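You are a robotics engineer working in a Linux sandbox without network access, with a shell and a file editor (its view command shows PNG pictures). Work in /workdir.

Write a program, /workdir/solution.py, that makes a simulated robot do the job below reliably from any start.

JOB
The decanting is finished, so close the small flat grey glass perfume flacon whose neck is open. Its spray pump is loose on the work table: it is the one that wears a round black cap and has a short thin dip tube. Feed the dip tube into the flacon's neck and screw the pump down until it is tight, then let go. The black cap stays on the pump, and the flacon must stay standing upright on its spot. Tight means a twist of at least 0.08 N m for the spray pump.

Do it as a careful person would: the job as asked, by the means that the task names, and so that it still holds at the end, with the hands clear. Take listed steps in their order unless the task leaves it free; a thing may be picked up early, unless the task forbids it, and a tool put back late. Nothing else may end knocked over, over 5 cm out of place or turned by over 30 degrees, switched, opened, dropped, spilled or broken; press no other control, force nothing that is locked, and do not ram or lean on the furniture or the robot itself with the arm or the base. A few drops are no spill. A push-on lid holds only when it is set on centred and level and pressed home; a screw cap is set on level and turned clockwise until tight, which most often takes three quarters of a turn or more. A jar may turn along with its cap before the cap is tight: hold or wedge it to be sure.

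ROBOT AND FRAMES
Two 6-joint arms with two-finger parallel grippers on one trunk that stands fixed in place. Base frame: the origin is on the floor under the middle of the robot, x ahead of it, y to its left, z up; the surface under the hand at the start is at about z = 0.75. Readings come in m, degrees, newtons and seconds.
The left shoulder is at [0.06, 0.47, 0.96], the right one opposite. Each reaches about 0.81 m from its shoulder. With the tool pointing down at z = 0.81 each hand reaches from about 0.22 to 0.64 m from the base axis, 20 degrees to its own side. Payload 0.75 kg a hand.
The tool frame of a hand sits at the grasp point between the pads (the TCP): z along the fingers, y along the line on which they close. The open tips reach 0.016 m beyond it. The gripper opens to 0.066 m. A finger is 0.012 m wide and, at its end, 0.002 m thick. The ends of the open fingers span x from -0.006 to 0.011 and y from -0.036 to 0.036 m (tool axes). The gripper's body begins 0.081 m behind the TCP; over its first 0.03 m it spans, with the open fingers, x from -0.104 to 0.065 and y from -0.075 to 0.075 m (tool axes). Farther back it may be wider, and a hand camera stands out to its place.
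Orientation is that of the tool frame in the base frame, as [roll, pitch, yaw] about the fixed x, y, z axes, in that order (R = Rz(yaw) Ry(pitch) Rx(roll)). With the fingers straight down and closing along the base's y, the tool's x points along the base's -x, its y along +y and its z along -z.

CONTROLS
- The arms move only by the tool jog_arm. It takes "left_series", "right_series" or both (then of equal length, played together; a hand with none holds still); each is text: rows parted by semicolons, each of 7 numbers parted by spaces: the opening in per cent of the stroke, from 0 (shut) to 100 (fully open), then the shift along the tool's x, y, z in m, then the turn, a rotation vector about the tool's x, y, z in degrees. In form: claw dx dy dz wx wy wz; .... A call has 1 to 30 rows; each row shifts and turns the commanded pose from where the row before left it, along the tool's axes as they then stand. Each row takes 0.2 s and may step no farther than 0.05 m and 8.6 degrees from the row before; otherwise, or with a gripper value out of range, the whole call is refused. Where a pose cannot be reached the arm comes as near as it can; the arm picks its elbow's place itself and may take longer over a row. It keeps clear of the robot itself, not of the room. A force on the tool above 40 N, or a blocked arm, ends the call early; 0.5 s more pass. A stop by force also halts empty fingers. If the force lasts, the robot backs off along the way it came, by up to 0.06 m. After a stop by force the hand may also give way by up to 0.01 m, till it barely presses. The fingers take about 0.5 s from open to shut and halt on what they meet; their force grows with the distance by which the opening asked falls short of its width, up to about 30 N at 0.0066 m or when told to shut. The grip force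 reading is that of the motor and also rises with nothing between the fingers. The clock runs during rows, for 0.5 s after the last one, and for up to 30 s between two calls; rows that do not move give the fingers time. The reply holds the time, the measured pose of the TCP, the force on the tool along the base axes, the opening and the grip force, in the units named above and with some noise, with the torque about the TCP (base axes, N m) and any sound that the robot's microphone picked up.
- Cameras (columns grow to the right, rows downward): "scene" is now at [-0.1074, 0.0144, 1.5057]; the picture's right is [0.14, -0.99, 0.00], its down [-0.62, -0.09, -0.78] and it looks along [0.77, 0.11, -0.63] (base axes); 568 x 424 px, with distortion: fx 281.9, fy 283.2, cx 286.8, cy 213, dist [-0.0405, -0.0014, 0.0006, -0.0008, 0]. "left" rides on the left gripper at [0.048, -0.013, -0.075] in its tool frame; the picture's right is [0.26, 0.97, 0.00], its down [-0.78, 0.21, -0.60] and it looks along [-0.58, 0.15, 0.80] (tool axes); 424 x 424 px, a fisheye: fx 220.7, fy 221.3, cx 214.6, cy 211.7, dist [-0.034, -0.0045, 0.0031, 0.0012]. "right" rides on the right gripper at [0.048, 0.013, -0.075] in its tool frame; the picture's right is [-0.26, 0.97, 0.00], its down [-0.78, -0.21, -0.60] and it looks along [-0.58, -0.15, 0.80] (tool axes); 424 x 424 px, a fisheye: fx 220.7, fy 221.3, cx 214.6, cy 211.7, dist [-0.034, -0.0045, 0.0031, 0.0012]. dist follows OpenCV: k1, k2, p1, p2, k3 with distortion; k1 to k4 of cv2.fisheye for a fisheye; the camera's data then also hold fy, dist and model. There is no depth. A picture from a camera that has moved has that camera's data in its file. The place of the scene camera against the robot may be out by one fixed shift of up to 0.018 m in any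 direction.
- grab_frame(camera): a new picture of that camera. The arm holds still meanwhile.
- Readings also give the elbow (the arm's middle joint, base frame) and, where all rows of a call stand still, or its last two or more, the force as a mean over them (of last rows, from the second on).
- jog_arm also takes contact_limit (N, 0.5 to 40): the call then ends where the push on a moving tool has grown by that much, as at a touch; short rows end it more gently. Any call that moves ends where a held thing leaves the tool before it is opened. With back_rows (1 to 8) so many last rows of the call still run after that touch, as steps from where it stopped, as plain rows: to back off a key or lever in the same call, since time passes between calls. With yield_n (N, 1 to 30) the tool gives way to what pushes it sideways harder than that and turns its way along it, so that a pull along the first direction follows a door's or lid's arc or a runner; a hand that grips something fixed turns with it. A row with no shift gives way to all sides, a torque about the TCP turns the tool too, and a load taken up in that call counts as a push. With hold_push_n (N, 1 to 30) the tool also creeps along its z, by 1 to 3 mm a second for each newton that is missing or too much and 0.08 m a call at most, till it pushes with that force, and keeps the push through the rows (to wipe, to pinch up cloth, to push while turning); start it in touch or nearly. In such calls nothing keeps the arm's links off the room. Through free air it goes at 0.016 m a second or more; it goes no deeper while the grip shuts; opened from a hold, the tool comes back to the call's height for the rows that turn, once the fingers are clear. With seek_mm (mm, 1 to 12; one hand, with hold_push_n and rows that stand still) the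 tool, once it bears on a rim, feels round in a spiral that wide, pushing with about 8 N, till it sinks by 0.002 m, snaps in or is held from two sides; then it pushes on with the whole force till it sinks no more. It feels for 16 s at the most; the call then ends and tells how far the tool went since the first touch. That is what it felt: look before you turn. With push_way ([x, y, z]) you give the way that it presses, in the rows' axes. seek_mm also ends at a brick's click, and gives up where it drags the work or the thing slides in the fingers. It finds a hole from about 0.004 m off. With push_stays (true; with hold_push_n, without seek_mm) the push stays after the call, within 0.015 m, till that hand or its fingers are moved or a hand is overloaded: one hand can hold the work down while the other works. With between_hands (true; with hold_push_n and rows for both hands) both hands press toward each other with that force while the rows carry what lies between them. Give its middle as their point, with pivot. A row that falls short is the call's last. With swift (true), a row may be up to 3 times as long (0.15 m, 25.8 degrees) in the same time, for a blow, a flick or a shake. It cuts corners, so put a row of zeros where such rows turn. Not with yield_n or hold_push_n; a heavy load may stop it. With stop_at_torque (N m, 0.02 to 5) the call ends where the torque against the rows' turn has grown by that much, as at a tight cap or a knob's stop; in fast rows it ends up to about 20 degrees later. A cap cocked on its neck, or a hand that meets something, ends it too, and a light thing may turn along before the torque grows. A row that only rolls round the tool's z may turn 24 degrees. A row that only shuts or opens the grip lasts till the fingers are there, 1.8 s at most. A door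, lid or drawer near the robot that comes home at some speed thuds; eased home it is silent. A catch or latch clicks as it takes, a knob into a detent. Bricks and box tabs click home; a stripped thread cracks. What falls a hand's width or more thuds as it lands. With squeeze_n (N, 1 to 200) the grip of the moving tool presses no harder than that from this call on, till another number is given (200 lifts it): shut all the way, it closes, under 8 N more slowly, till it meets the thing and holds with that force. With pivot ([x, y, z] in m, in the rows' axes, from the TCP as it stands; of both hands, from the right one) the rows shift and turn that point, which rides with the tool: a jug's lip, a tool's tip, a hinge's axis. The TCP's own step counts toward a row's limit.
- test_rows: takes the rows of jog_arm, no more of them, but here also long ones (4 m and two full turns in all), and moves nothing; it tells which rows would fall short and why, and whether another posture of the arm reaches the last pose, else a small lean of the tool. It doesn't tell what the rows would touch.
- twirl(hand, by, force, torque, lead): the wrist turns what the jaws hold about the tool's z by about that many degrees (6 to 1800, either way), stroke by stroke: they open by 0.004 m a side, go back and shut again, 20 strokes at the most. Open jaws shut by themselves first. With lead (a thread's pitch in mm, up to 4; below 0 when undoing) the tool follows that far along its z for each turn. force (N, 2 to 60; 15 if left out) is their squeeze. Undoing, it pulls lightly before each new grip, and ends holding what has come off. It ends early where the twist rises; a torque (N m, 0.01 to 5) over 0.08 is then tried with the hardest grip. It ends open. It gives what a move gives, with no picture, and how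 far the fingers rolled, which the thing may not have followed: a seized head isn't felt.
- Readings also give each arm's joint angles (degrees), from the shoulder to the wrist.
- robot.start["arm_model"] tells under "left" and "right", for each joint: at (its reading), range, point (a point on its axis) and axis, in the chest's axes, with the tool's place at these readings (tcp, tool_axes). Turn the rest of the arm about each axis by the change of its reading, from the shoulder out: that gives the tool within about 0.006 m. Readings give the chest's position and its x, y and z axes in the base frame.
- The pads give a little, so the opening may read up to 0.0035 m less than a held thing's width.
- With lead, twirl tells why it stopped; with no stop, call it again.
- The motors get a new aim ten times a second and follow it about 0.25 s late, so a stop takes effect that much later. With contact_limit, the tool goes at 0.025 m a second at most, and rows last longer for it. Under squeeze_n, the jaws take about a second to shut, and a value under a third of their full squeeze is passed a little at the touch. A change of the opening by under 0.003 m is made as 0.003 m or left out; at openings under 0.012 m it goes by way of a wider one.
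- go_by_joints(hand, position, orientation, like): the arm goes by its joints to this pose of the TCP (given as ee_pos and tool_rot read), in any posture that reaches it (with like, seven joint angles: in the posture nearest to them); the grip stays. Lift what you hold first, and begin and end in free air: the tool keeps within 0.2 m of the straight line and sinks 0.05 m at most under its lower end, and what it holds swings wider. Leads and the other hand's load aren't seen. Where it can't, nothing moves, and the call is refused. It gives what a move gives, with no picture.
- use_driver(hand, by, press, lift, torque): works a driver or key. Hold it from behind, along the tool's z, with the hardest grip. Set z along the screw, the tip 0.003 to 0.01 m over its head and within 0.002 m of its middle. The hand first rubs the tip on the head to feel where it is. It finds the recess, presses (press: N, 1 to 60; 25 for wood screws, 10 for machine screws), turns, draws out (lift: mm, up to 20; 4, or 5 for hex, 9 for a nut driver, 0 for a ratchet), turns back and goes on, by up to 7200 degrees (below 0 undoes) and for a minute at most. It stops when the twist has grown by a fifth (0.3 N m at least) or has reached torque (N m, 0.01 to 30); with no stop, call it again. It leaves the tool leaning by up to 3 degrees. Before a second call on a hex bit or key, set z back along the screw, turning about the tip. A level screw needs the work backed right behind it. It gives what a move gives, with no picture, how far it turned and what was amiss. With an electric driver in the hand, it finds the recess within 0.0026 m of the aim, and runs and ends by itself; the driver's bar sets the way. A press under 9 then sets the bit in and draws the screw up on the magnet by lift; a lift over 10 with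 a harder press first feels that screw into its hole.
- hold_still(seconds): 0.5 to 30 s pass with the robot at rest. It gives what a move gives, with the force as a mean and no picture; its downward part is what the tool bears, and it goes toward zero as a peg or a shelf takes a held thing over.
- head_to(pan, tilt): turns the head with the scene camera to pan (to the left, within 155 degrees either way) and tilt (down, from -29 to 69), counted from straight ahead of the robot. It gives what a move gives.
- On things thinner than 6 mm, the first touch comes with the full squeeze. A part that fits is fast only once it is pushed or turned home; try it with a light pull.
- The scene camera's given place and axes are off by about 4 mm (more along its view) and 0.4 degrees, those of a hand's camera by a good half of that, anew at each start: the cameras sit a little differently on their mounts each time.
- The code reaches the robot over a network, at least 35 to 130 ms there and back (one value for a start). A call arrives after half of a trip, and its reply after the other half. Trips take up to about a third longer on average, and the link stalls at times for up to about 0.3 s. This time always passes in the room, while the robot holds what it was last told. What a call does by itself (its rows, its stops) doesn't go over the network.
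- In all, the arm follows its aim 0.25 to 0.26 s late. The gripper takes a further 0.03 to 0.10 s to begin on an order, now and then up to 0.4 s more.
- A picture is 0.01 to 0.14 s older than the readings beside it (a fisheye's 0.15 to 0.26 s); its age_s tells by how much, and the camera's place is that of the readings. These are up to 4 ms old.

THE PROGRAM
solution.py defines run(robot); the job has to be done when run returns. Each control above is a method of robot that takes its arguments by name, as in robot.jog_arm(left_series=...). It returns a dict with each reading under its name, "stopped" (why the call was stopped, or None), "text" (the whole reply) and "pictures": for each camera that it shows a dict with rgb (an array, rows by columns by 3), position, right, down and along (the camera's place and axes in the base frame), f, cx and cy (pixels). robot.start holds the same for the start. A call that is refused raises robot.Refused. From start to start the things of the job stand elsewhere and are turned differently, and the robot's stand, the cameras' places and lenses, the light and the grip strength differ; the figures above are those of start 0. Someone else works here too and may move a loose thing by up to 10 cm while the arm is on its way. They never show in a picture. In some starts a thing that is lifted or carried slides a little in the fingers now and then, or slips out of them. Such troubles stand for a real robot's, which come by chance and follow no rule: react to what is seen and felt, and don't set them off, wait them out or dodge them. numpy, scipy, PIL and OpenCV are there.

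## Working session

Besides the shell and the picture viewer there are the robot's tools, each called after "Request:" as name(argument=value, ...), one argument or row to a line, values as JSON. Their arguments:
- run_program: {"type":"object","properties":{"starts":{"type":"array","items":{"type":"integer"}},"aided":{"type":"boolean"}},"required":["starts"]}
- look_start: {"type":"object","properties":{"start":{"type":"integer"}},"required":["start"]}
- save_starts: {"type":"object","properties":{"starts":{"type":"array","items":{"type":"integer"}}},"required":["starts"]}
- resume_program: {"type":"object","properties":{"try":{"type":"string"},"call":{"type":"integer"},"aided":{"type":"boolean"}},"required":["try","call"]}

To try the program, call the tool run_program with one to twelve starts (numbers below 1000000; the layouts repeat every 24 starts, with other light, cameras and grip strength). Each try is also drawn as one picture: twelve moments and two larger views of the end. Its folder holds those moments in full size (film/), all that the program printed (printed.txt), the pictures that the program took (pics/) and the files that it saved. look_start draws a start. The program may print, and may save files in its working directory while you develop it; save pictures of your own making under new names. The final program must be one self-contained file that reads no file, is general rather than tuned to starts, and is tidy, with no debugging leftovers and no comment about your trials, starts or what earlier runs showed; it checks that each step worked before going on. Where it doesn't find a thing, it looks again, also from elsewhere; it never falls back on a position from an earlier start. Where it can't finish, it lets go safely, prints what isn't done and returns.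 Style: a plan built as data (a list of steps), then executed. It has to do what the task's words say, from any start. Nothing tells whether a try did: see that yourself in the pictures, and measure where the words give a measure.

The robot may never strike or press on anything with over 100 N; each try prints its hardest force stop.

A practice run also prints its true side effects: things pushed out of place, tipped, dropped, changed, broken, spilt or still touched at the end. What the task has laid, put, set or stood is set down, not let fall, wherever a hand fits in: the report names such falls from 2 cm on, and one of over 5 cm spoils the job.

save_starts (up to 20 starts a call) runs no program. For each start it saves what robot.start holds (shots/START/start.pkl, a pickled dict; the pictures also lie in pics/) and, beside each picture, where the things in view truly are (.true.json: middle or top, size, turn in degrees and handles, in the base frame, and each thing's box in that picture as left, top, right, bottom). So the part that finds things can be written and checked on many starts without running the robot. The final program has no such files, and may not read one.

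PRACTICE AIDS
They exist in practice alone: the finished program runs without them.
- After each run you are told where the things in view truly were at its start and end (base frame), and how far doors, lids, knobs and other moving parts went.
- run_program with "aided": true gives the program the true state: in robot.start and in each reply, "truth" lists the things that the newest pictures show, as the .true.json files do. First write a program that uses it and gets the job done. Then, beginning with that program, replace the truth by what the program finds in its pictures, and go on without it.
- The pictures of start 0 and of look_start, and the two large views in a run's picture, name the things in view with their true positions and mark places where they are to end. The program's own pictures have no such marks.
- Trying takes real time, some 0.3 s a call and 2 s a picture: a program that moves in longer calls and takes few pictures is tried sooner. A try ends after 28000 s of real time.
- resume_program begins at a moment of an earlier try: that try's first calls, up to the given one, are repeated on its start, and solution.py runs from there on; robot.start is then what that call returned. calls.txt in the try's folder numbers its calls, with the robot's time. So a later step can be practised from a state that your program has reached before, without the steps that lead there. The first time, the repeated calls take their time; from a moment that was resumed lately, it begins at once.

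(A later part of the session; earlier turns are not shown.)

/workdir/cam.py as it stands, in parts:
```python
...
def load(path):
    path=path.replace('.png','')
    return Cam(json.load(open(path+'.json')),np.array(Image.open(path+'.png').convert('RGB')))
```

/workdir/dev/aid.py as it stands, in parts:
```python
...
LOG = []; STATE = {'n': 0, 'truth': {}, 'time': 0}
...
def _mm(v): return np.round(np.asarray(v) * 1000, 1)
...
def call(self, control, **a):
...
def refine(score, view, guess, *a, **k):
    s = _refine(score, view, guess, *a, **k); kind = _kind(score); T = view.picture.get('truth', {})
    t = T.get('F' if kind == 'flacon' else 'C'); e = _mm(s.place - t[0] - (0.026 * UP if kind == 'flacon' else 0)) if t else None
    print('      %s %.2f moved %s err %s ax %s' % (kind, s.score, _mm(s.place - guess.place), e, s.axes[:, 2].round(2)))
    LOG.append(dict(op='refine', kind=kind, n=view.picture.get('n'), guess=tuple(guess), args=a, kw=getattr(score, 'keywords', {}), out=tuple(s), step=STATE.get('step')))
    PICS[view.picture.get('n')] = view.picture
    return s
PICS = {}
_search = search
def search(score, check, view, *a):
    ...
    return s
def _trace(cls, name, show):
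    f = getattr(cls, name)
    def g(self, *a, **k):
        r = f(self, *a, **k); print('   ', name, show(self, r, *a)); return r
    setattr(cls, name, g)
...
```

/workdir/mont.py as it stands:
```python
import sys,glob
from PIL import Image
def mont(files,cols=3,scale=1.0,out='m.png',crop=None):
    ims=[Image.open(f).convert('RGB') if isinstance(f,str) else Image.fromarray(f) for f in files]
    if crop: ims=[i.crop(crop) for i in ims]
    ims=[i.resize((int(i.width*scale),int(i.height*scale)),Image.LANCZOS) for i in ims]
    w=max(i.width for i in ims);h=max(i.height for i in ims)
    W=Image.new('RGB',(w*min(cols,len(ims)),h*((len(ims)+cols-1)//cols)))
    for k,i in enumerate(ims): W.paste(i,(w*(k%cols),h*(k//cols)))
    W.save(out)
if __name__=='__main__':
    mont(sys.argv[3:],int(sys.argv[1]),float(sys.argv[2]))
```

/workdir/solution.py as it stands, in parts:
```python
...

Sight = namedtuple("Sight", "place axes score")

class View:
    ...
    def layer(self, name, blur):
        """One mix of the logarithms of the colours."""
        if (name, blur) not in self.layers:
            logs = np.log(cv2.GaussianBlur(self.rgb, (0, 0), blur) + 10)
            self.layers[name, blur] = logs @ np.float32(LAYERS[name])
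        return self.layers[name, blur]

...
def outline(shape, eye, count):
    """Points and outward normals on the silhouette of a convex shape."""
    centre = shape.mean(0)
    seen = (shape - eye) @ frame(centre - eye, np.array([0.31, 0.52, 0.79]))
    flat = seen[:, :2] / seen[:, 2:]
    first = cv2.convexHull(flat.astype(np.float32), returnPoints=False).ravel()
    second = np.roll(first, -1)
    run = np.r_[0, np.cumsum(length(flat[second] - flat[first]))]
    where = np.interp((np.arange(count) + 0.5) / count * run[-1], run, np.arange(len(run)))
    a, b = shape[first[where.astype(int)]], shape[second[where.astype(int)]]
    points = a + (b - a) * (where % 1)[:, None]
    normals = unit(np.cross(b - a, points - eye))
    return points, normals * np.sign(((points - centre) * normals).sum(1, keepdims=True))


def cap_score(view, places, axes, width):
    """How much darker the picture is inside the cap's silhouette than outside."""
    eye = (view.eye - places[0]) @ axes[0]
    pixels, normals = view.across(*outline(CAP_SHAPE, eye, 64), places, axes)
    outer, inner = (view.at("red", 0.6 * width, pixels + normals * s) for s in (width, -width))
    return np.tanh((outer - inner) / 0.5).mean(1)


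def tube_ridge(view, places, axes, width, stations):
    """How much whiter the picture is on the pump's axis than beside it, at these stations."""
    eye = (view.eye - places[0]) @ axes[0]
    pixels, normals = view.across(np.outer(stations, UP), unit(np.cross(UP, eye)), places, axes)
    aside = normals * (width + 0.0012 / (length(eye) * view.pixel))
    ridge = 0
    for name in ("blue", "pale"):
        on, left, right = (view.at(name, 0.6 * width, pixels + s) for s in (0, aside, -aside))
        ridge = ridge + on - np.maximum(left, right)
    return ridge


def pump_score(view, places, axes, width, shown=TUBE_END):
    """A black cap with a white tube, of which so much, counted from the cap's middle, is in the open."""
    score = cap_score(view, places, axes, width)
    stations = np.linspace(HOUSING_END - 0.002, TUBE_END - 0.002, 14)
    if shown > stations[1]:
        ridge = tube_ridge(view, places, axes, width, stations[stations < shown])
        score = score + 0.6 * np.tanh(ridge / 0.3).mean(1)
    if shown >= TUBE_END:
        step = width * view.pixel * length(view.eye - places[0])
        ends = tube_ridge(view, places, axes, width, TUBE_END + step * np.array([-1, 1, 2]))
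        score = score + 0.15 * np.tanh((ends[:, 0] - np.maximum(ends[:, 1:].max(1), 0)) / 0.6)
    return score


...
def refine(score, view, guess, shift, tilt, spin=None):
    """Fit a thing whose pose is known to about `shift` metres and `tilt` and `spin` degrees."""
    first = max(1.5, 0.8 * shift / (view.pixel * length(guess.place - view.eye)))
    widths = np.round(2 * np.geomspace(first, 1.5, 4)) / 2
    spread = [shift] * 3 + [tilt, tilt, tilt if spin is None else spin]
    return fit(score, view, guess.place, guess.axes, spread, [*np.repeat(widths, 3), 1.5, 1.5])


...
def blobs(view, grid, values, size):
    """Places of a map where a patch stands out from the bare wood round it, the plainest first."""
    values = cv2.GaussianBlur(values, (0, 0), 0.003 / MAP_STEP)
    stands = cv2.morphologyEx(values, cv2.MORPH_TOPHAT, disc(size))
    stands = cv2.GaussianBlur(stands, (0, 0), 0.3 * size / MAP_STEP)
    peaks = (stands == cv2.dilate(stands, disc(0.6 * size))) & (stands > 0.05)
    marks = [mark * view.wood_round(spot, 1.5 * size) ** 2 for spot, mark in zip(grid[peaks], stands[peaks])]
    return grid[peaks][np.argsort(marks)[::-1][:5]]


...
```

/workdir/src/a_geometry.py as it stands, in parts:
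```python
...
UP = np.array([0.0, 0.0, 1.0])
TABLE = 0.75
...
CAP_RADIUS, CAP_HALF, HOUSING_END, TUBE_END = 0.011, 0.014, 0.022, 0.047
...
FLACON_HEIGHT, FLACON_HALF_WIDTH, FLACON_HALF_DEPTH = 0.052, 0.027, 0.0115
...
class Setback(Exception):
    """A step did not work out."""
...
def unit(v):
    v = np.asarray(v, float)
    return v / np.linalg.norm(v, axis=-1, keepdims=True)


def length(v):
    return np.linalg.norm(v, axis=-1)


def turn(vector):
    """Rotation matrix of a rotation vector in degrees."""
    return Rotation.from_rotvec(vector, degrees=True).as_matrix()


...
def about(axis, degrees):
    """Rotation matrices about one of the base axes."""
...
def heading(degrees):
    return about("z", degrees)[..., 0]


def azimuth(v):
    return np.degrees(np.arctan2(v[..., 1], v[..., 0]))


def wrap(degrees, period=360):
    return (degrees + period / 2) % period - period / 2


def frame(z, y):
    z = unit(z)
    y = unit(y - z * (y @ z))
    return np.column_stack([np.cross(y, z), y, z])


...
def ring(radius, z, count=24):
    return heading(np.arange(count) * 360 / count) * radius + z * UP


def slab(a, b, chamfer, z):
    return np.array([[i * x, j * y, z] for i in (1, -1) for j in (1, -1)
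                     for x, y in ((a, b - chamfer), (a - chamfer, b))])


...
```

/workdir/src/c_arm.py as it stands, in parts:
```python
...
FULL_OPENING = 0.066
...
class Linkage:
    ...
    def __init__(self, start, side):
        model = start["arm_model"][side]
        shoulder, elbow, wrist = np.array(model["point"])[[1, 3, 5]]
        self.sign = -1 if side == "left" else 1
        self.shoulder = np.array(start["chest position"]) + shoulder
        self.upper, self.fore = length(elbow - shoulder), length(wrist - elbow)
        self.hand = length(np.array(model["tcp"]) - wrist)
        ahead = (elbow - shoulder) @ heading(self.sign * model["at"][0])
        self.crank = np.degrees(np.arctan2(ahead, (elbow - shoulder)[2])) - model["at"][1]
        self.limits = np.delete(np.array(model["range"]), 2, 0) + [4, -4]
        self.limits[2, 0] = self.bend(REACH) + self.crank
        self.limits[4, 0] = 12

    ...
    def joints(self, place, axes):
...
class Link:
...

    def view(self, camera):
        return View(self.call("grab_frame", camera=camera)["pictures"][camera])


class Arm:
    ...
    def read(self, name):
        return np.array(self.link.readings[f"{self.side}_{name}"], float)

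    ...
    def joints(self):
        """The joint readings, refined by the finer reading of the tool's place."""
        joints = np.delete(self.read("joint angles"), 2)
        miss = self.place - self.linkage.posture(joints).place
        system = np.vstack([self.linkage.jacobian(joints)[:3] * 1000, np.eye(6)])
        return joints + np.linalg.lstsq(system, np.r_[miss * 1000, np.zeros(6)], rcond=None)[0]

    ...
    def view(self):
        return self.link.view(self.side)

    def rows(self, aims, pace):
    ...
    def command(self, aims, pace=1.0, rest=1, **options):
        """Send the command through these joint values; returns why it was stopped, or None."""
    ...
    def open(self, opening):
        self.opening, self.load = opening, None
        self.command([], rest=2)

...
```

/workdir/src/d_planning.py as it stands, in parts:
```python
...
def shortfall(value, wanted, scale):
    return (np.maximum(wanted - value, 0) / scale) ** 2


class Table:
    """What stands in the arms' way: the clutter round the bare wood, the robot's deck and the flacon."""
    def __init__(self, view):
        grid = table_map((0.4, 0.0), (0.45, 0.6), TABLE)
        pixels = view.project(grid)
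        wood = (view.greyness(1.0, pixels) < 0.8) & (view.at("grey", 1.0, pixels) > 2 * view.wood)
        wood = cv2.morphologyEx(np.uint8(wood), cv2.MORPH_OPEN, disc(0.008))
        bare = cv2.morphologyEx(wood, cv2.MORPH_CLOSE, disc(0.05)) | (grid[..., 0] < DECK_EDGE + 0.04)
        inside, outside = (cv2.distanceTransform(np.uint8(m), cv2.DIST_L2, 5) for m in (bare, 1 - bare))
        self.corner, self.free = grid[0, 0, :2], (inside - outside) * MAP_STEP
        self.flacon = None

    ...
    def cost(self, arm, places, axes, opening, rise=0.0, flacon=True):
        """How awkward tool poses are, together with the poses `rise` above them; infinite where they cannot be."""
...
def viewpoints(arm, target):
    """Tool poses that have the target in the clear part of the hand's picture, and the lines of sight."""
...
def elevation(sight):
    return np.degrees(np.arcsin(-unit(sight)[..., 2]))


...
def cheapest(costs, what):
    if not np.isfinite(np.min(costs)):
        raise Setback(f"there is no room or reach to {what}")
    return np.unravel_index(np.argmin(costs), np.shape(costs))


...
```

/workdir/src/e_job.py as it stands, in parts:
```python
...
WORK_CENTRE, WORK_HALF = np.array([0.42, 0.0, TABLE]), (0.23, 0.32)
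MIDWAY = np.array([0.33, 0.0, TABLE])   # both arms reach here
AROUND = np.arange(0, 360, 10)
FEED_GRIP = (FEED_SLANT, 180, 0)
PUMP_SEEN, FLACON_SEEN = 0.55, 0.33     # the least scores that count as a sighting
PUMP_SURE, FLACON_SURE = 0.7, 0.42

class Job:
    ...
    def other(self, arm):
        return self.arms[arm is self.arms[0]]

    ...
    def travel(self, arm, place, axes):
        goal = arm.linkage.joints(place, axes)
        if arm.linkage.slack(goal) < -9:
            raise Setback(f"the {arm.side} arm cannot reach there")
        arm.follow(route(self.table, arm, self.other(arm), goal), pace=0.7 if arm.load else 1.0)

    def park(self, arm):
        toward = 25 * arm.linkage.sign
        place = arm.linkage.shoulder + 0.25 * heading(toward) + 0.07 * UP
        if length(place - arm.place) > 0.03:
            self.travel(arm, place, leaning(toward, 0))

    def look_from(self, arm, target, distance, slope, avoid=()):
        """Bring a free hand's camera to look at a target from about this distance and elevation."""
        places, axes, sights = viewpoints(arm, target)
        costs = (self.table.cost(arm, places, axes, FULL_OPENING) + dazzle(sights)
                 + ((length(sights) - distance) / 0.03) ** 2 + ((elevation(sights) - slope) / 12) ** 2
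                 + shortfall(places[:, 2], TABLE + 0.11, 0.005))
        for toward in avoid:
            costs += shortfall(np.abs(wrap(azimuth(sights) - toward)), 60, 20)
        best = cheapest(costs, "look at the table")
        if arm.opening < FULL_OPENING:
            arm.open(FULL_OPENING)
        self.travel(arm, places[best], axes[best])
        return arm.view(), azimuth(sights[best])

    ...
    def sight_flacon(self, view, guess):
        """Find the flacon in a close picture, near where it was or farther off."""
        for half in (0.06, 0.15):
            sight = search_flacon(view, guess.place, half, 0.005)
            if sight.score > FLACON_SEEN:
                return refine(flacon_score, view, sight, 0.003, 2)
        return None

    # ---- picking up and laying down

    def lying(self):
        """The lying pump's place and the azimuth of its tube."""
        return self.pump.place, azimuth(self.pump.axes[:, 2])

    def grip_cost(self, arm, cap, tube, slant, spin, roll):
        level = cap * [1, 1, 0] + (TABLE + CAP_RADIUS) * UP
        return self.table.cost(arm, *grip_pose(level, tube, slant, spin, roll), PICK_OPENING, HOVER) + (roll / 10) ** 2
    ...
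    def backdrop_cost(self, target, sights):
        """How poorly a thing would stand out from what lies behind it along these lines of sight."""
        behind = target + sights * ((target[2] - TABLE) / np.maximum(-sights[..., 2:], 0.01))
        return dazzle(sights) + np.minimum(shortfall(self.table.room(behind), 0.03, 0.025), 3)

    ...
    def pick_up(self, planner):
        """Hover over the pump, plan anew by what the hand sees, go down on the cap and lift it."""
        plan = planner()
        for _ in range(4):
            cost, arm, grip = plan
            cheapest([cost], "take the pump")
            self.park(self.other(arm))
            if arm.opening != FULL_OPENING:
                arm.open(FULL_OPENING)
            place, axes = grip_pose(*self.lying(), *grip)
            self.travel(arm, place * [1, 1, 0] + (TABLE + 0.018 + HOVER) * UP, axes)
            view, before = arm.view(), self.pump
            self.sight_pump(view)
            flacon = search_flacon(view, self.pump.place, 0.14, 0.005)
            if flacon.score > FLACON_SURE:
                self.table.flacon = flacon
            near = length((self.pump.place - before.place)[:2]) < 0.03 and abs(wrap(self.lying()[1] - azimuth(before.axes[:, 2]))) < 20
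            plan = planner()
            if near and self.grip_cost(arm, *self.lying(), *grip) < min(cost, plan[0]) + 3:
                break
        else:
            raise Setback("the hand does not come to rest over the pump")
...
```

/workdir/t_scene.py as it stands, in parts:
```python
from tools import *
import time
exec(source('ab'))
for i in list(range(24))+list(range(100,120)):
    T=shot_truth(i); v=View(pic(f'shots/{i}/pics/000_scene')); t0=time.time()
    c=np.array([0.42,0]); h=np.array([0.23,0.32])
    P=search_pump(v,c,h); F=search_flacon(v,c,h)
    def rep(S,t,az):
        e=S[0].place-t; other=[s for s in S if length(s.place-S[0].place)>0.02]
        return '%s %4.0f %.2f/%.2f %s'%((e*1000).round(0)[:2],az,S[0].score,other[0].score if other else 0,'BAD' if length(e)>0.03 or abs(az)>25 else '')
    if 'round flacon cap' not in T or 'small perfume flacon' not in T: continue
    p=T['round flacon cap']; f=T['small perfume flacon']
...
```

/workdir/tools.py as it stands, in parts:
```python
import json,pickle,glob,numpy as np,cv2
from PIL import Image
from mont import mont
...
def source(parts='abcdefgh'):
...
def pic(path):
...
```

View /workdir/m.png

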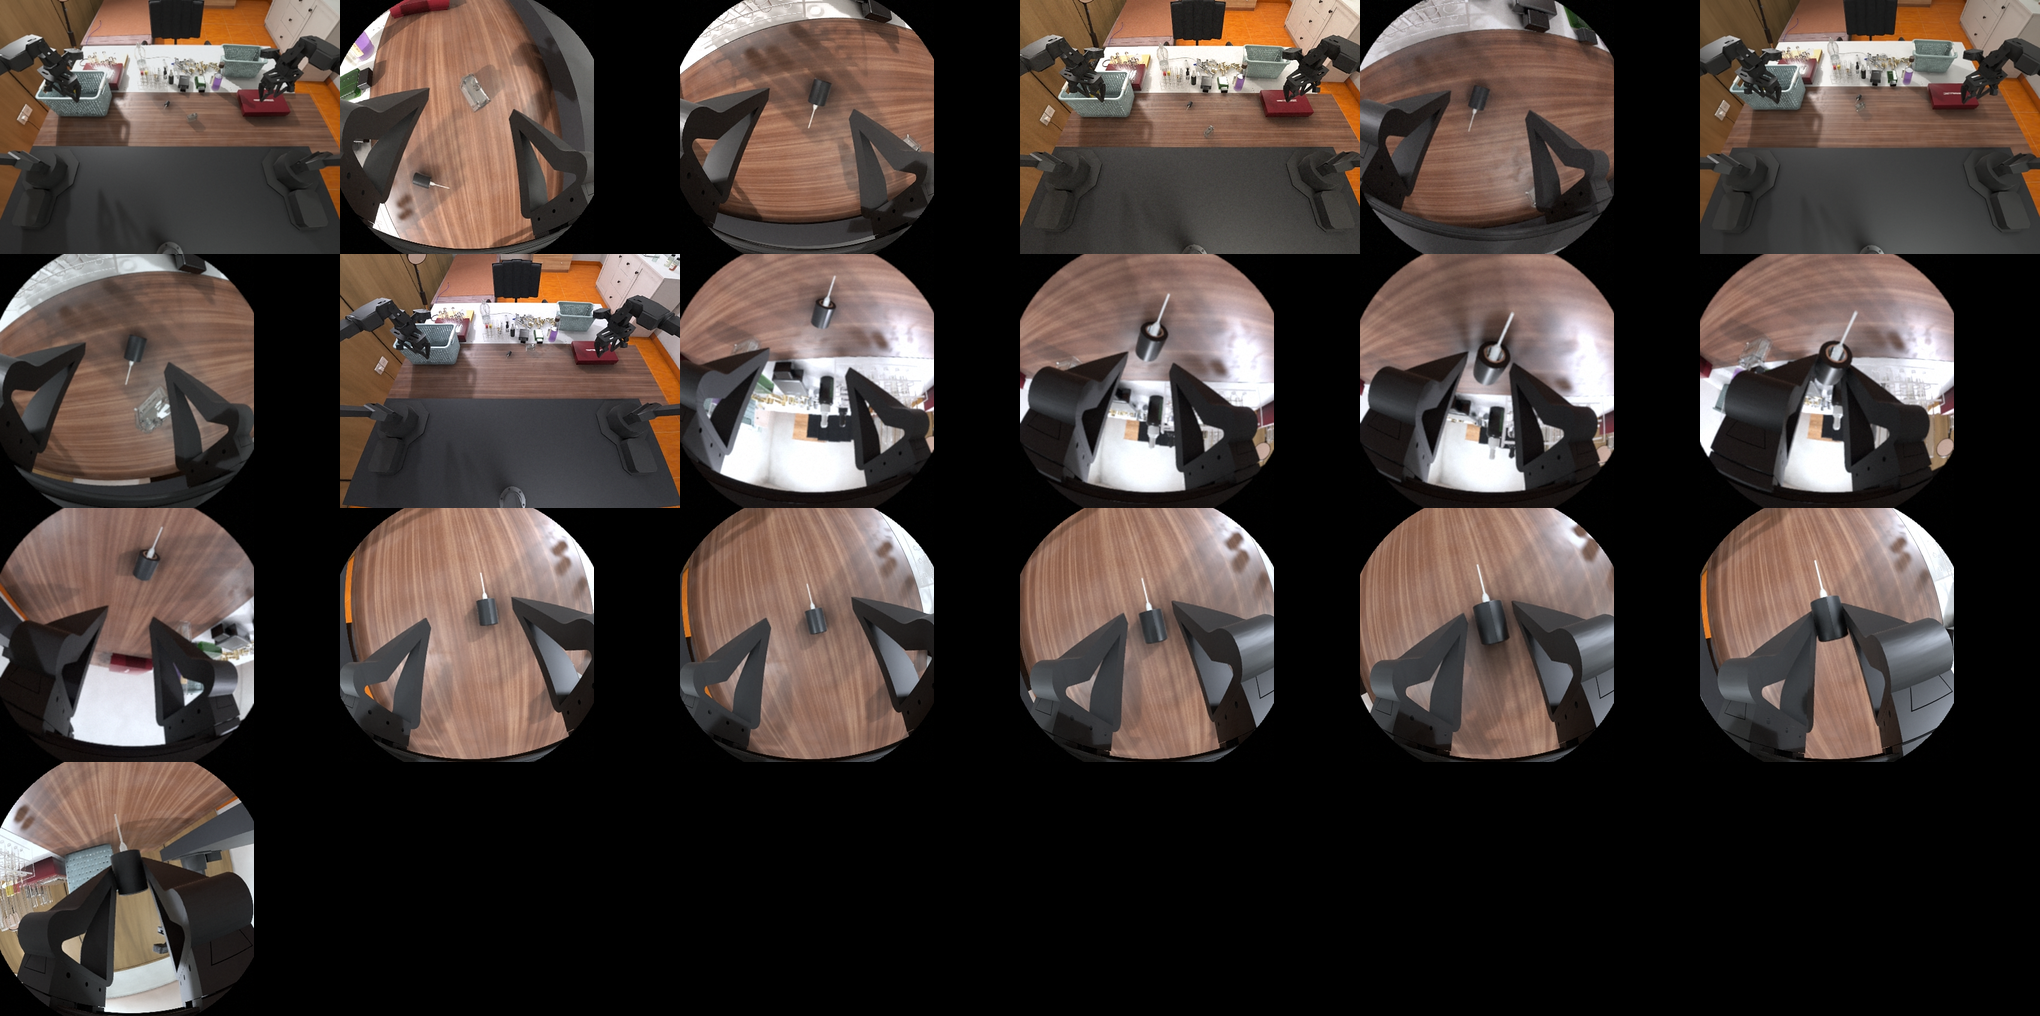

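```bash
cd /workdir; cat > src/b_vision.py <<'E'


# ---------------------------------------------------------------- vision

CAP_SHAPE = np.vstack([ring(CAP_RADIUS, -CAP_HALF), ring(CAP_RADIUS, CAP_HALF - 0.0005)])
PUMP_SHAPE = np.vstack([CAP_SHAPE, ring(0.001, TUBE_END, 6)])
BODY_SHAPE = np.vstack([slab(FLACON_HALF_WIDTH, FLACON_HALF_DEPTH, 0.003, -FLACON_HEIGHT),
                        slab(FLACON_HALF_WIDTH, FLACON_HALF_DEPTH, 0.003, -0.012),
                        slab(0.0235, 0.009, 0.0025, -0.008)])
LAYERS = {"red": (1, 0, 0), "blue": (0, 0, 1), "light": (0.33, 0.34, 0.33),
          "pale": (-1, 0, 1), "grey": (-2, 2.6, -0.6)}
MAP_STEP = 0.002

Sight = namedtuple("Sight", "place axes score")
NOTHING = Sight(np.zeros(3), np.eye(3), 0.0)


class View:
    """One picture, the camera that took it and, for a hand's camera, that hand's pose and opening."""

    def __init__(self, picture, hand=None):
        self.picture, self.hand = picture, hand
        self.eye = np.array(picture["position"], float)
        u, _, v = np.linalg.svd(np.column_stack([picture[k] for k in ("right", "down", "along")]))
        self.axes = u @ v
        self.layers = {}
        tints, light = self.layer("grey", 1.5), self.layer("light", 1.5)
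        wooden = (tints < -0.2) & (tints > -0.9) & (light > 4)
        self.wood_tint, self.wood_light = (np.median(tints[wooden]), np.median(light[wooden])) if wooden.any() else (-0.4, 4.8)

    def pixel_at(self, point):
        """The size of a pixel, in metres, at a point."""
        return length(point - self.eye) / self.picture["f"]

    def project(self, points):
        x, y, z = np.moveaxis((points - self.eye) @ self.axes, -1, 0)
        p, k = self.picture, self.picture["dist"]
        if p["model"] == "fisheye":
            r = np.hypot(x, y) + 1e-12
            t = np.arctan2(r, z)
            gain = t * np.polyval([k[3], k[2], k[1], k[0], 1], t * t) / r
            u, v = x * gain, y * gain
        else:
            x, y = x / z, y / z
            r2 = x * x + y * y
            gain = np.polyval([k[4], k[1], k[0], 1], r2)
            u = x * gain + 2 * k[2] * x * y + k[3] * (r2 + 2 * x * x)
            v = y * gain + 2 * k[3] * x * y + k[2] * (r2 + 2 * y * y)
        return np.stack([u * p["f"] + p["cx"], v * p["fy"] + p["cy"]], -1)

    def shows(self, points):
        """Whether the lines of sight to these points lie in the picture and pass the hand's own fingers."""
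        pixels, size = self.project(points), np.array(self.picture["rgb"].shape[1::-1])
        shown = ((pixels > 3) & (pixels < size - 4)).all(-1)
        if self.hand:
            place, axes, opening = self.hand
            shown &= length(pixels - [self.picture["cx"], self.picture["cy"]]) < 1.02 * self.picture["f"]
            eye, rays = (self.eye - place) @ axes, (points - self.eye) @ axes
            for face in (0.012, -0.008):
                hit = eye + rays * (face - eye[0]) / np.minimum(rays[..., :1], -1e-6)
                shown &= (hit[..., 2] > 0.019) | ((np.abs(hit[..., 1]) < opening / 2 - 0.001) & (hit[..., 2] > -0.055))
        return shown

    def layer(self, name, blur):
        """One mix of the logarithms of the colours."""
        if (name, blur) not in self.layers:
            logs = np.log(cv2.GaussianBlur(np.float32(self.picture["rgb"]), (0, 0), blur) + 10)
            self.layers[name, blur] = logs @ np.float32(LAYERS[name])
        return self.layers[name, blur]

    def at(self, name, blur, pixels):
        return cv2.remap(self.layer(name, blur), np.float32(pixels), None,
                         cv2.INTER_LINEAR, borderMode=cv2.BORDER_REPLICATE)

    def greyness(self, blur, pixels):
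        """About 0 on the table's wood, 1 on what is black, grey or white, and -1 on what is red."""
        return np.clip(1.25 * (1 - self.at("grey", blur, pixels) / self.wood_tint), -1, 1)

    def wood(self, pixels):
        return np.clip(4 * (0.85 - np.abs(self.greyness(1.0, pixels))), 0, 1)

    def glass(self, pixels):
        """About 1 on what is grey without being dark."""
        bright = np.clip(4 * (self.at("light", 1.0, pixels) - self.wood_light + 0.75), 0, 1)
        return np.clip(self.greyness(1.0, pixels) / 0.5, 0, 1) * bright

    def across(self, points, normals, places, axes):
        """Pixels of a model's points for many poses, their normals in the picture, and weights for their mean."""
        pixels = self.project(places[:, None] + points @ axes.transpose(0, 2, 1))
        steps = self.project(places[0] + (points + 1e-4 * normals) @ axes[0].T) - pixels[0]
        shown = self.shows(places[0] + (points + 0.001 * normals) @ axes[0].T)
        return pixels, unit(steps), shown / max(shown.sum(), 0.7 * len(shown))


def outline(shape, eye, count):
    """Points and outward normals on the silhouette of a convex shape."""
    centre = shape.mean(0)
    seen = (shape - eye) @ frame(centre - eye, np.array([0.31, 0.52, 0.79]))
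    flat = seen[:, :2] / seen[:, 2:]
    first = cv2.convexHull(np.float32(flat), returnPoints=False).ravel()
    second = np.roll(first, -1)
    run = np.r_[0, np.cumsum(length(flat[second] - flat[first]))]
    where = np.interp((np.arange(count) + 0.5) / count * run[-1], run, np.arange(len(run)))
    a, b = shape[first[where.astype(int)]], shape[second[where.astype(int)]]
    points = a + (b - a) * (where % 1)[:, None]
    normals = unit(np.cross(b - a, points - eye))
    return points, normals * np.sign(((points - centre) * normals).sum(1, keepdims=True))


def cap_score(view, places, axes, width):
    """How much darker the picture is inside the cap's silhouette than outside."""
    eye = (view.eye - places[0]) @ axes[0]
    pixels, normals, weights = view.across(*outline(CAP_SHAPE, eye, 64), places, axes)
    outer, inner = (view.at("red", 0.6 * width, pixels + normals * s) for s in (width, -width))
    return np.tanh((outer - inner) / 0.5) @ weights


def tube_ridge(view, places, axes, width, stations):
    """How much whiter the picture is on the pump's axis than beside it, at these stations."""
    eye = (view.eye - places[0]) @ axes[0]
    pixels, normals, _ = view.across(np.outer(stations, UP), unit(np.cross(UP, eye)), places, axes)
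    aside = normals * (width + 0.0012 / view.pixel_at(places[0]))
    ridge = 0
    for name in ("blue", "pale"):
        on, left, right = (view.at(name, 0.6 * width, pixels + s) for s in (0, aside, -aside))
        ridge = ridge + on - np.maximum(left, right)
    return ridge


def pump_score(view, places, axes, width, shown=TUBE_END):
    """A black cap with a white tube, of which so much, counted from the cap's middle, is in the open."""
    score = cap_score(view, places, axes, width)
    stations = np.linspace(HOUSING_END - 0.002, TUBE_END - 0.002, 14)
    if shown > stations[1]:
        ridge = tube_ridge(view, places, axes, width, stations[stations < shown])
        score = score + 0.6 * np.tanh(ridge / 0.3).mean(1)
    if shown >= TUBE_END:
        ends = tube_ridge(view, places, axes, width, TUBE_END + width * view.pixel_at(places[0]) * np.array([-1, 1, 2]))
        score = score + 0.15 * np.tanh((ends[:, 0] - np.maximum(ends[:, 1:].max(1), 0)) / 0.6)
    return score


def flacon_score(view, places, axes, width):
    """How well the flacon's silhouette parts grey glass from brown wood of a like brightness."""
    eye = (view.eye - places[0]) @ axes[0]
    pixels, normals, weights = view.across(*outline(BODY_SHAPE, eye, 96), places, axes)
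    blur = 0.6 * width
    outer, inner = pixels + normals * width, pixels - normals * width
    grey = view.greyness(blur, inner) - np.maximum(view.greyness(blur, outer), -0.3)
    step = np.abs(view.at("light", blur, inner) - view.at("light", blur, outer))
    return (np.tanh(grey / 0.5) * np.clip(2 - step / 0.5, 0, 1)) @ weights


def fit(score, view, guess, spread, doubt, widths, count):
    """Refine a pose by cross-entropy search, judging edges over so many pixels in each round.

    `spread` gives the first reach of the search, `doubt` how far the guess may plausibly be off:
    three shifts and three turns each, along the base axes."""
    random = np.random.default_rng(0)
    mean, cover = np.zeros(6), np.eye(6)
    for width in widths:
        tries = mean + random.standard_normal((count, 6)) @ np.linalg.cholesky(cover + 1e-9 * np.eye(6)).T
        tries[0] = mean
        moves = tries * spread
        marks = score(view, guess.place + moves[:, :3], turn(moves[:, 3:]) @ guess.axes, width)
        marks = marks - 0.004 * ((moves / doubt) ** 2).sum(1)
        best = tries[np.argsort(-marks)[:count // 10]] - mean
        mean, cover = mean + best.mean(0), 0.3 * cover + 0.7 * best.T @ best / len(best)
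    move = mean * spread
    place, axes = guess.place + move[:3], turn(move[3:]) @ guess.axes
    return Sight(place, axes, float(score(view, place[None], axes[None], widths[-1])[0]))


def refine(score, view, guess, shift, tilt, spin=None):
    """Fit a thing whose pose is known to about `shift` metres and `tilt` and `spin` degrees."""
    first = max(1.5, 0.8 * shift / view.pixel_at(guess.place))
    widths = np.round(2 * np.geomspace(first, 1.5, 4)) / 2
    spread = np.array([shift] * 3 + [tilt, tilt, spin or tilt])
    return fit(score, view, guess, spread, 2 * spread, [*np.repeat(widths, 3), 1.5, 1.5], 240)


def table_map(centre, half, z):
    x, y = (np.arange(c - h, c + h, MAP_STEP) for c, h in zip(centre, np.broadcast_to(half, 2)))
    return np.stack([*np.meshgrid(x, y, indexing="ij"), np.full((len(x), len(y)), z)], -1)


def disc(radius):
    return cv2.getStructuringElement(cv2.MORPH_ELLIPSE, (2 * int(radius / MAP_STEP) + 1,) * 2)


def share(view, measure, points):
    """The mean of a measure over those of the points that the picture shows."""
    shown = view.shows(points)
    return float((measure(view.project(points)) * shown).sum() / max(shown.sum(), 0.6 * shown.size))


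def blobs(view, grid, values, size):
    """Places of a map where a patch stands out from the bare wood round it, the plainest first."""
    shown = view.shows(grid)
    values = np.where(shown, values, np.median(values[shown]) if shown.any() else 0)
    values = cv2.GaussianBlur(np.float32(values), (0, 0), 0.003 / MAP_STEP)
    stands = cv2.morphologyEx(values, cv2.MORPH_TOPHAT, disc(size))
    stands = cv2.GaussianBlur(stands, (0, 0), 0.3 * size / MAP_STEP)
    peaks = (stands == cv2.dilate(stands, disc(0.6 * size))) & (stands > 0.05)
    marks = [mark * share(view, view.wood, spot + ring(1.5 * size, 0, 48)[None]) ** 2
             for spot, mark in zip(grid[peaks], stands[peaks])]
    return grid[peaks][np.argsort(marks)[::-1][:5]]


def search(score, shape, view, spots, poses, sag):
    """Fits of a thing that rests on bare wood at one of the spots, turned like one of the poses.

    `sag` is how far its height may seem to be off."""
    found = []
    for spot in spots:
        pixel = view.pixel_at(spot)
        widths = [max(1.0, round(2 * w / pixel) / 2) for w in (0.003, 0.002, 0.001)]
        doubt = [0.01, 0.01, sag, 1, 1, 30]
        starts = [fit(score, view, Sight(spot, axes, 0), [0.004, 0.004, 0, 0, 0, 12], doubt, widths[:1] * 3, 60)
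                  for axes in poses]
        sight = max((fit(score, view, start, [0.003, 0.003, sag, 0, 0, 8], doubt, np.repeat(widths, 3), 120)
                     for start in ranked(starts)[:2]), key=lambda sight: sight.score)
        points, normals = outline(shape, (view.eye - sight.place) @ sight.axes, 48)
        around = sight.place + (points + max(0.006, 3.5 * pixel) * normals)[None] @ sight.axes.T
        found.append(sight._replace(score=sight.score * min(1, 1.3 * share(view, view.wood, around)) ** 2))
    return found


def ranked(sights):
    return sorted([*sights, NOTHING], key=lambda sight: -sight.score)


def search_pump(view, centre, half):
    """Sightings of the lying pump within a window on the table, the best first."""
    grid = table_map(centre, half, TABLE + CAP_RADIUS)
    spots = blobs(view, grid, -view.at("red", 0.6, view.project(grid)), 0.02)
    poses = [frame(heading(a), UP) for a in range(0, 360, 30)]
    return ranked(search(pump_score, PUMP_SHAPE, view, spots, poses, 0.006 if view.hand else 0.001))


def search_flacon(view, centre, half):
    """Sightings of the standing flacon within a window on the table, the best first."""
    grid = table_map(centre, np.add(half, 0.03), TABLE + FLACON_HEIGHT / 2)
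    spots = blobs(view, grid, view.glass(view.project(grid)), 0.035) + UP * FLACON_HEIGHT / 2
    poses = about("z", range(0, 180, 30))
    found = []
    for sight in search(flacon_score, BODY_SHAPE, view, spots, poses, 0.006 if view.hand else 0.001):
        points, _ = outline(BODY_SHAPE, (view.eye - sight.place) @ sight.axes, 48)
        inside = points.mean(0) + (points - points.mean(0)) * np.array([0.3, 0.6, 0.8])[:, None, None]
        glassy = share(view, view.glass, sight.place + inside @ sight.axes.T)
        found.append(sight._replace(score=sight.score * min(1, 1.1 * glassy) ** 2))
    return ranked(found)
E
python - <<'E'
s=open('/workdir/src/c_arm.py').read()
s=s.replace('''    def view(self, camera):
        return View(self.call("grab_frame", camera=camera)["pictures"][camera])''','''    def view(self, camera, hand=None):
        return View(self.call("grab_frame", camera=camera)["pictures"][camera], hand)''')
s=s.replace('''        return self.link.view(self.side)
''','''        return self.link.view(self.side, (self.place, self.axes, float(self.read("gripper_width"))))
''')
open('/workdir/src/c_arm.py','w').write(s)
s=open('/workdir/src/d_planning.py').read()
s=s.replace('''        pixels = view.project(grid)
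        wood = (view.greyness(1.0, pixels) < 0.8) & (view.at("grey", 1.0, pixels) > 2 * view.wood)
        wood = cv2.morphologyEx(np.uint8(wood), cv2.MORPH_OPEN, disc(0.008))
''','''        wood = cv2.morphologyEx(np.uint8(view.wood(view.project(grid)) > 0.2), cv2.MORPH_OPEN, disc(0.008))
''')
open('/workdir/src/d_planning.py','w').write(s)
s=open('/workdir/src/e_job.py').read()
i=s.index('    def look_from'); j=s.index('    # ---- picking up')
s=s[:i]+'''    def look_at(self, target, distance, slope, aside=None):
        """A picture of a target by a free hand from about this distance and elevation, and that hand.

        With `aside`, the line of sight keeps away from that azimuth."""
        options = []
        for arm in self.arms:
            places, axes, sights = viewpoints(arm, target)
            costs = (self.table.cost(arm, places, axes, FULL_OPENING) + self.backdrop_cost(target, sights)
                     + ((length(sights) - distance) / 0.03) ** 2 + ((elevation(sights) - slope) / 12) ** 2
                     + shortfall(places[:, 2], TABLE + 0.11, 0.005)
                     + np.abs(arm.linkage.joints(places, axes) - arm.joints).max(1) / 100)
            if aside is not None:
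                costs += shortfall(np.abs(wrap(azimuth(sights) - aside)), 70, 20)
            best = np.argmin(costs)
            options.append((np.inf if arm.load else costs[best], arm, places[best], axes[best]))
        _, arm, place, axes = options[cheapest([option[0] for option in options], "look at the table")[0]]
        self.park(self.other(arm))
        arm.open(FULL_OPENING)
        self.travel(arm, place, axes)
        return arm.view(), arm

    # ---- finding the things

    def survey(self):
        """Find the flacon and the pump with the head camera, and make sure of them with a hand's."""
        for arm in self.arms:
            self.park(arm)
        self.link.call("head_to", pan=(0, 10, -10)[self.surveys % 3], tilt=52)
        self.surveys += 1
        views = [self.link.view("scene")]
        self.table = Table(views[0])
        self.table.flacon = self.locate(search_flacon, views, FLACON_SURE, "the flacon")
        self.pump = self.locate(search_pump, views, PUMP_SURE, "the pump")

    def locate(self, search, views, sure, name):
        """Follow the head camera's leads, and then comb the table, until a hand's picture shows the thing."""
        leads = [lead.place for lead in search(views[0], WORK_CENTRE, WORK_HALF)[:3] if lead.score > 0.15]
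        best = ranked([search(view, WORK_CENTRE, WORK_HALF)[0] for view in views[1:]])[0]
        for lead in leads + COMB:
            if best.score > sure:
                break
            views.append(self.look_at(np.r_[lead[:2], TABLE + 0.02], 0.2, 70)[0])
            best = search(views[-1], WORK_CENTRE, WORK_HALF)[0]
        if best.score <= sure:
            raise Setback(f"{name} is not to be seen on the table")
        return best

    def sight_pump(self, view):
        """Find the lying pump in a close picture, near where it was or farther off."""
        for half in (0.05, 0.14):
            sight = search_pump(view, self.pump.place, half)[0]
            if sight.score > PUMP_SURE:
                self.pump = refine(pump_score, view, sight, 0.004, 2)
                return
        raise Setback("the pump is not where it was seen")

    def sight_flacon(self, view, guess):
        """Find the flacon in a close picture, near where it was or farther off."""
        for half in (0.04, 0.13):
            sight = search_flacon(view, guess.place, half)[0]
            if sight.score > FLACON_SEEN:
                return refine(flacon_score, view, sight, 0.004, 2)
        return None

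'''+s[j:]
s=s.replace("search_flacon(view, self.pump.place, 0.14, 0.005)","search_flacon(view, self.pump.place, 0.12)[0]")
s=s.replace('''            if arm.opening != FULL_OPENING:
                arm.open(FULL_OPENING)
''','''            arm.open(FULL_OPENING)
''')
s=s.replace('''MIDWAY =''','''COMB = list(product((0.34, 0.49), (0.0, 0.17, -0.17)))
MIDWAY =''')
s=s.replace("PUMP_SEEN, FLACON_SEEN = 0.55, 0.33","PUMP_SEEN, FLACON_SEEN = 0.55, 0.25").replace("PUMP_SURE, FLACON_SURE = 0.7, 0.42","PUMP_SURE, FLACON_SURE = 0.7, 0.33")
open('/workdir/src/e_job.py','w').write(s)
s=open('/workdir/src/c_arm.py').read()
s=s.replace('''        self.opening, self.load = opening, None
        self.command([], rest=2)''','''        if abs(opening - self.opening) > 0.001:
            self.opening, self.load = opening, None
            self.command([], rest=2)''')
open('/workdir/src/c_arm.py','w').write(s)
s=open('/workdir/dev/aid.py').read()
i=s.index('_search = search'); j=s.index('def _trace')
s=s[:i]+'''def _logged(f, kind):
    def g(view, centre, half):
        r = f(view, centre, half); s = r[0]
        print('      search %s %.2f/%.2f %s az %.0f' % (kind, s.score, r[1].score if len(r) > 1 else 0, _mm(s.place), azimuth(s.axes[:, 0 if kind == 'flacon' else 2])))
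        LOG.append(dict(op='search', kind=kind, n=view.picture.get('n'), args=(centre, half), out=tuple(s), step=STATE.get('step')))
        return r
    return g
search_pump, search_flacon = _logged(search_pump, 'pump'), _logged(search_flacon, 'flacon')
_view = View.__init__
def _init(self, picture, hand=None):
    _view(self, picture, hand); picture['hand'] = hand; PICS[picture.get('n', 0)] = picture
View.__init__ = _init
'''+s[j:]
s=s.replace("    PICS[view.picture.get('n')] = view.picture\n","")
open('/workdir/dev/aid.py','w').write(s)
E
cat > t_search.py <<'E'
from tools import *
import sys
exec(source('ab'))
c=np.array([0.42,0]); h=np.array([0.23,0.32]); ims=[]
for f in sorted(sum([glob.glob(f'runs/{a}*/log.pkl') for a in sys.argv[1:]],[])):
    L,P=pickle.load(open(f,'rb')); Fl=[p['truth']['F'] for p in P.values() if 'F' in p.get('truth',{})][0]
    for n,p in P.items():
        if 'cam' not in p: continue
        if 'hand' not in p and p['cam']!='scene':
            A=np.array([[0.26,-0.78,-0.58],[0.97,0.21,0.15],[0,-0.6,0.8]]); cam=np.array([0.048,-0.013,-0.075])
            if p['cam']=='right': A=np.array([[-0.26,-0.78,-0.58],[0.97,-0.21,-0.15],[0,-0.6,0.8]]); cam[1]*=-1
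            u,_,w=np.linalg.svd(View(p).axes@A.T); R=u@w; p['hand']=(p['position']-R@cam,R,0.066 if n in(6,9,32,34) else 0.036)
        v=View(p,p.get('hand')); T=p['truth']
        F=search_flacon(v,c,h); C=search_pump(v,c,h)
        print(f[5:16],n,p['cam'],'F %.2f/%.2f'%(F[0].score,F[min(1,len(F)-1)].score),((F[0].place-Fl[0]-UP*.026)*1000).round(0),'%.0f'%wrap(azimuth(F[0].axes[:,0])-Fl[1],180),'| C %.2f/%.2f'%(C[0].score,C[min(1,len(C)-1)].score),((C[0].place-T['C'][0])*1000).round(0) if 'C' in T else C[0].place)
E
python t_search.py 020; sed -i 's/P=search_pump(v,c,h); F=search_flacon(v,c,h)/P=search_pump(v,c,h); F=search_flacon(v,c,h)/' t_scene.py; python t_scene.py | awk '{printf "%s\n",$0}' | grep BAD;  python t_scene.py | grep -o "[01]\.[0-9][0-9]/[01]\.[0-9][0-9]" | tr '\n' ' '
```

```text
020_start25 4 scene F 0.53/0.16 [ 5.  9. -0.] 6 | C 0.62/0.25 [0.4761 0.026  0.7608]
020_start25 6 left F 0.53/0.40 [ -0. -11.  -3.] 4 | C 0.54/0.35 [-7.  2.  3.]
020_start25 9 left F 0.24/0.17 [210.  80.  13.] -18 | C 1.23/0.37 [ -1. -10.   2.]
020_start26 4 scene F 0.60/0.32 [ 1. -9. -0.] -0 | C 1.01/0.32 [0.4726 0.0121 0.7609]
020_start26 6 left F 0.25/0.15 [278. -52.   6.] -55 | C 1.25/0.26 [ 0. -1. -4.]
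020_start28 4 scene F 0.51/0.32 [ 1.  2. -0.] -1 | C 0.77/0.23 [0.5227 0.0718 0.761 ]
020_start28 6 left F 0.46/0.12 [-6. -5. -1.] -5 | C 1.19/0.17 [-1. -3.  2.]
020_start31 4 scene F 0.19/0.13 [  42. -100.    0.] 28 | C 0.71/0.16 [0.5304 0.0162 0.7608]
020_start31 6 left F 0.16/0.13 [ -3. 128.  -7.] 71 | C 1.20/0.15 [ 5. -2. -3.]
020_start31 10 left F 0.21/0.08 [-59. 192.   9.] -59 | C 1.41/0.16 [ 5. -2. -3.]
020_start31 12 left F 0.20/0.03 [-59. 168. -11.] 25 | C 1.30/0.23 [ 5. -2. -2.]
020_start31 16 left F 0.15/0.13 [ -5. 118.  -3.] -42 | C 0.22/0.19 [100. -40. -67.]
020_start31 29 left F 0.31/0.10 [-132. -237.   -4.] 32 | C 1.19/0.11 [-2. -4. -7.]
020_start31 32 right F 0.26/0.15 [-101.  139.  -16.] -11 | C 1.12/0.32 [ 7.  3. 10.]
020_start31 34 right F 0.35/0.11 [-102.  139.  -19.] -11 | C 1.08/0.44 [ 6.  3. 11.]
020_start31 38 right F 0.20/0.19 [ 21. 228.   1.] -26 | C 1.11/0.34 [6. 0. 8.]
020_start31 41 right F 0.17/0.15 [ -0. 178.  11.] -85 | C 1.18/0.49 [ 7. -2.  8.]
020_start31 45 right F 0.08/0.07 [ 12. 208.  -1.] -59 | C 0.25/0.17 [-256.  275.  -69.]
020_start31 48 right F 0.15/0.08 [-12. 154.  -3.] -28 | C 0.27/0.23 [-236.  254. -116.]
0 P [  78. -276.]  172 0.67/0.47 BAD | F [  7. -10.]   -6 0.59/0.51 
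3 P [-6. 10.]   -3 0.28/0.22  | F [-153.  225.]  -82 0.17/0.12 BAD
6 P [  68. -335.]   -4 0.60/0.54 BAD | F [13.  1.]    1 0.66/0.27 
10 P [  38. -269.]  174 1.01/0.75 BAD | F [ 1. -0.]    2 0.61/0.25 
23 P [  55. -286.]  172 0.80/0.76 BAD | F [ 1. -4.]   -2 0.44/0.21 
100 P [  27. -232.]  180 0.72/0.70 BAD | F [-6. -7.]    1 0.63/0.32 
102 P [5. 0.] -178 0.66/0.26 BAD | F [8. 1.]   -1 0.58/0.32 
110 P [ 11. 198.] -140 0.78/0.72 BAD | F [5. 4.]    1 0.70/0.22 
0.67/0.47 0.59/0.51 0.78/0.24 0.65/0.15 0.75/0.22 0.64/0.24 0.28/0.22 0.17/0.12 0.89/0.74 0.50/0.25 0.75/0.50 0.77/0.20 0.60/0.54 0.66/0.27 0.86/0.16 0.45/0.12 0.67/0.32 0.45/0.16 0.77/0.34 0.74/0.26 1.01/0.75 0.61/0.25 0.74/0.28 0.58/0.24 0.75/0.23 0.64/0.06 0.73/0.32 0.66/0.13 0.76/0.69 0.70/0.38 0.82/0.28 0.51/0.15 0.74/0.22 0.56/0.17 0.87/0.79 0.67/0.21 0.88/0.17 0.56/0.31 0.98/0.26 0.53/0.24 0.62/0.29 0.78/0.25 0.77/0.30 0.70/0.26 0.81/0.38 0.44/0.20 0.80/0.76 0.44/0.21 0.72/0.70 0.63/0.32 0.70/0.33 0.56/0.20 0.66/0.26 0.58/0.32 0.64/0.21 0.37/0.16 0.77/0.61 0.49/0.16 0.88/0.27 0.66/0.21 0.63/0.29 0.45/0.03 0.88/0.43 0.48/0.16 0.75/0.26 0.57/0.20 0.72/0.26 0.70/0.20 0.78/0.72 0.70/0.22 0.88/0.28 0.63/0.18 0.55/0.27 0.62/0.19 0.86/0.72 0.68/0.31 0.66/0.64 0.47/0.43 0.68/0.41 0.68/0.20 0.80/0.28 0.69/0.24 0.64/0.40 0.57/0.22 0.77/0.28 0.42/0.19 
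```

```bash
cd /workdir; cat >> tools.py <<'E'
def drawn(ns,view,sight,kind,half=0.05,n=240,layer=None,gamma=1.0):
    "rectified crop round a sighting with the model's outline"
    unit,UP,outline=ns['unit'],ns['UP'],ns['outline']; shape=ns['BODY_SHAPE'] if kind=='flacon' else ns['CAP_SHAPE']
    place,axes=sight[0],sight[1]; P=place+axes@(shape.mean(0)+(0.016*UP if kind=='pump' else 0.008*UP))
    a=unit(P-view.eye); r=unit(np.cross(a,UP)); d=np.cross(a,r); g=np.linspace(-half,half,n)
    G=P+g[None,:,None]*r+g[:,None,None]*d; uv=view.project(G).astype(np.float32)
    if layer: im=np.repeat(np.clip(60+view.greyness(0.8,uv)*190,0,255).astype(np.uint8)[...,None],3,-1)
    else: im=(255*(cv2.remap(view.picture['rgb'],uv[...,0],uv[...,1],cv2.INTER_CUBIC)/255.)**gamma).astype(np.uint8)
    hid=~view.shows(G); im[hid&((np.indices(hid.shape).sum(0)%6)==0)]=(0,90,200)
    extra=ns['ring'](0.00525,0,12) if kind=='flacon' else np.outer([0.014,0.022,0.035,0.047],UP)
    for Q,col in [(outline(shape,(view.eye-place)@axes,40)[0],(0,255,0)),(extra,(255,0,0))]:
        D=place+Q@axes.T-view.eye; D=D/(D@a)[:,None]*np.linalg.norm(P-view.eye)
        for x,y in zip(D@r,D@d): cv2.circle(im,(int((x+half)/2/half*(n-1)*16),int((y+half)/2/half*(n-1)*16)),14,col,-1,cv2.LINE_AA,4)
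    return np.ascontiguousarray(im)
def label(im,t):
    cv2.putText(im,t,(2,12),cv2.FONT_HERSHEY_SIMPLEX,0.42,(0,0,0),3,cv2.LINE_AA); cv2.putText(im,t,(2,12),cv2.FONT_HERSHEY_SIMPLEX,0.42,(255,255,0),1,cv2.LINE_AA); return im
E
cat >> t_search.py <<'E'
        for s in F[:2]:
            if s.score>0.28 or (p['cam']=='scene' and s is F[0]): ims+=[label(drawn(globals(),v,s,'flacon',n=200),'%s %d %.2f'%(f[14:16],n,s.score)),drawn(globals(),v,s,'flacon',n=200,layer=1)]
mont(ims,8,1)
E
python t_search.py 020 >/dev/null
```

```text
(no output)
```

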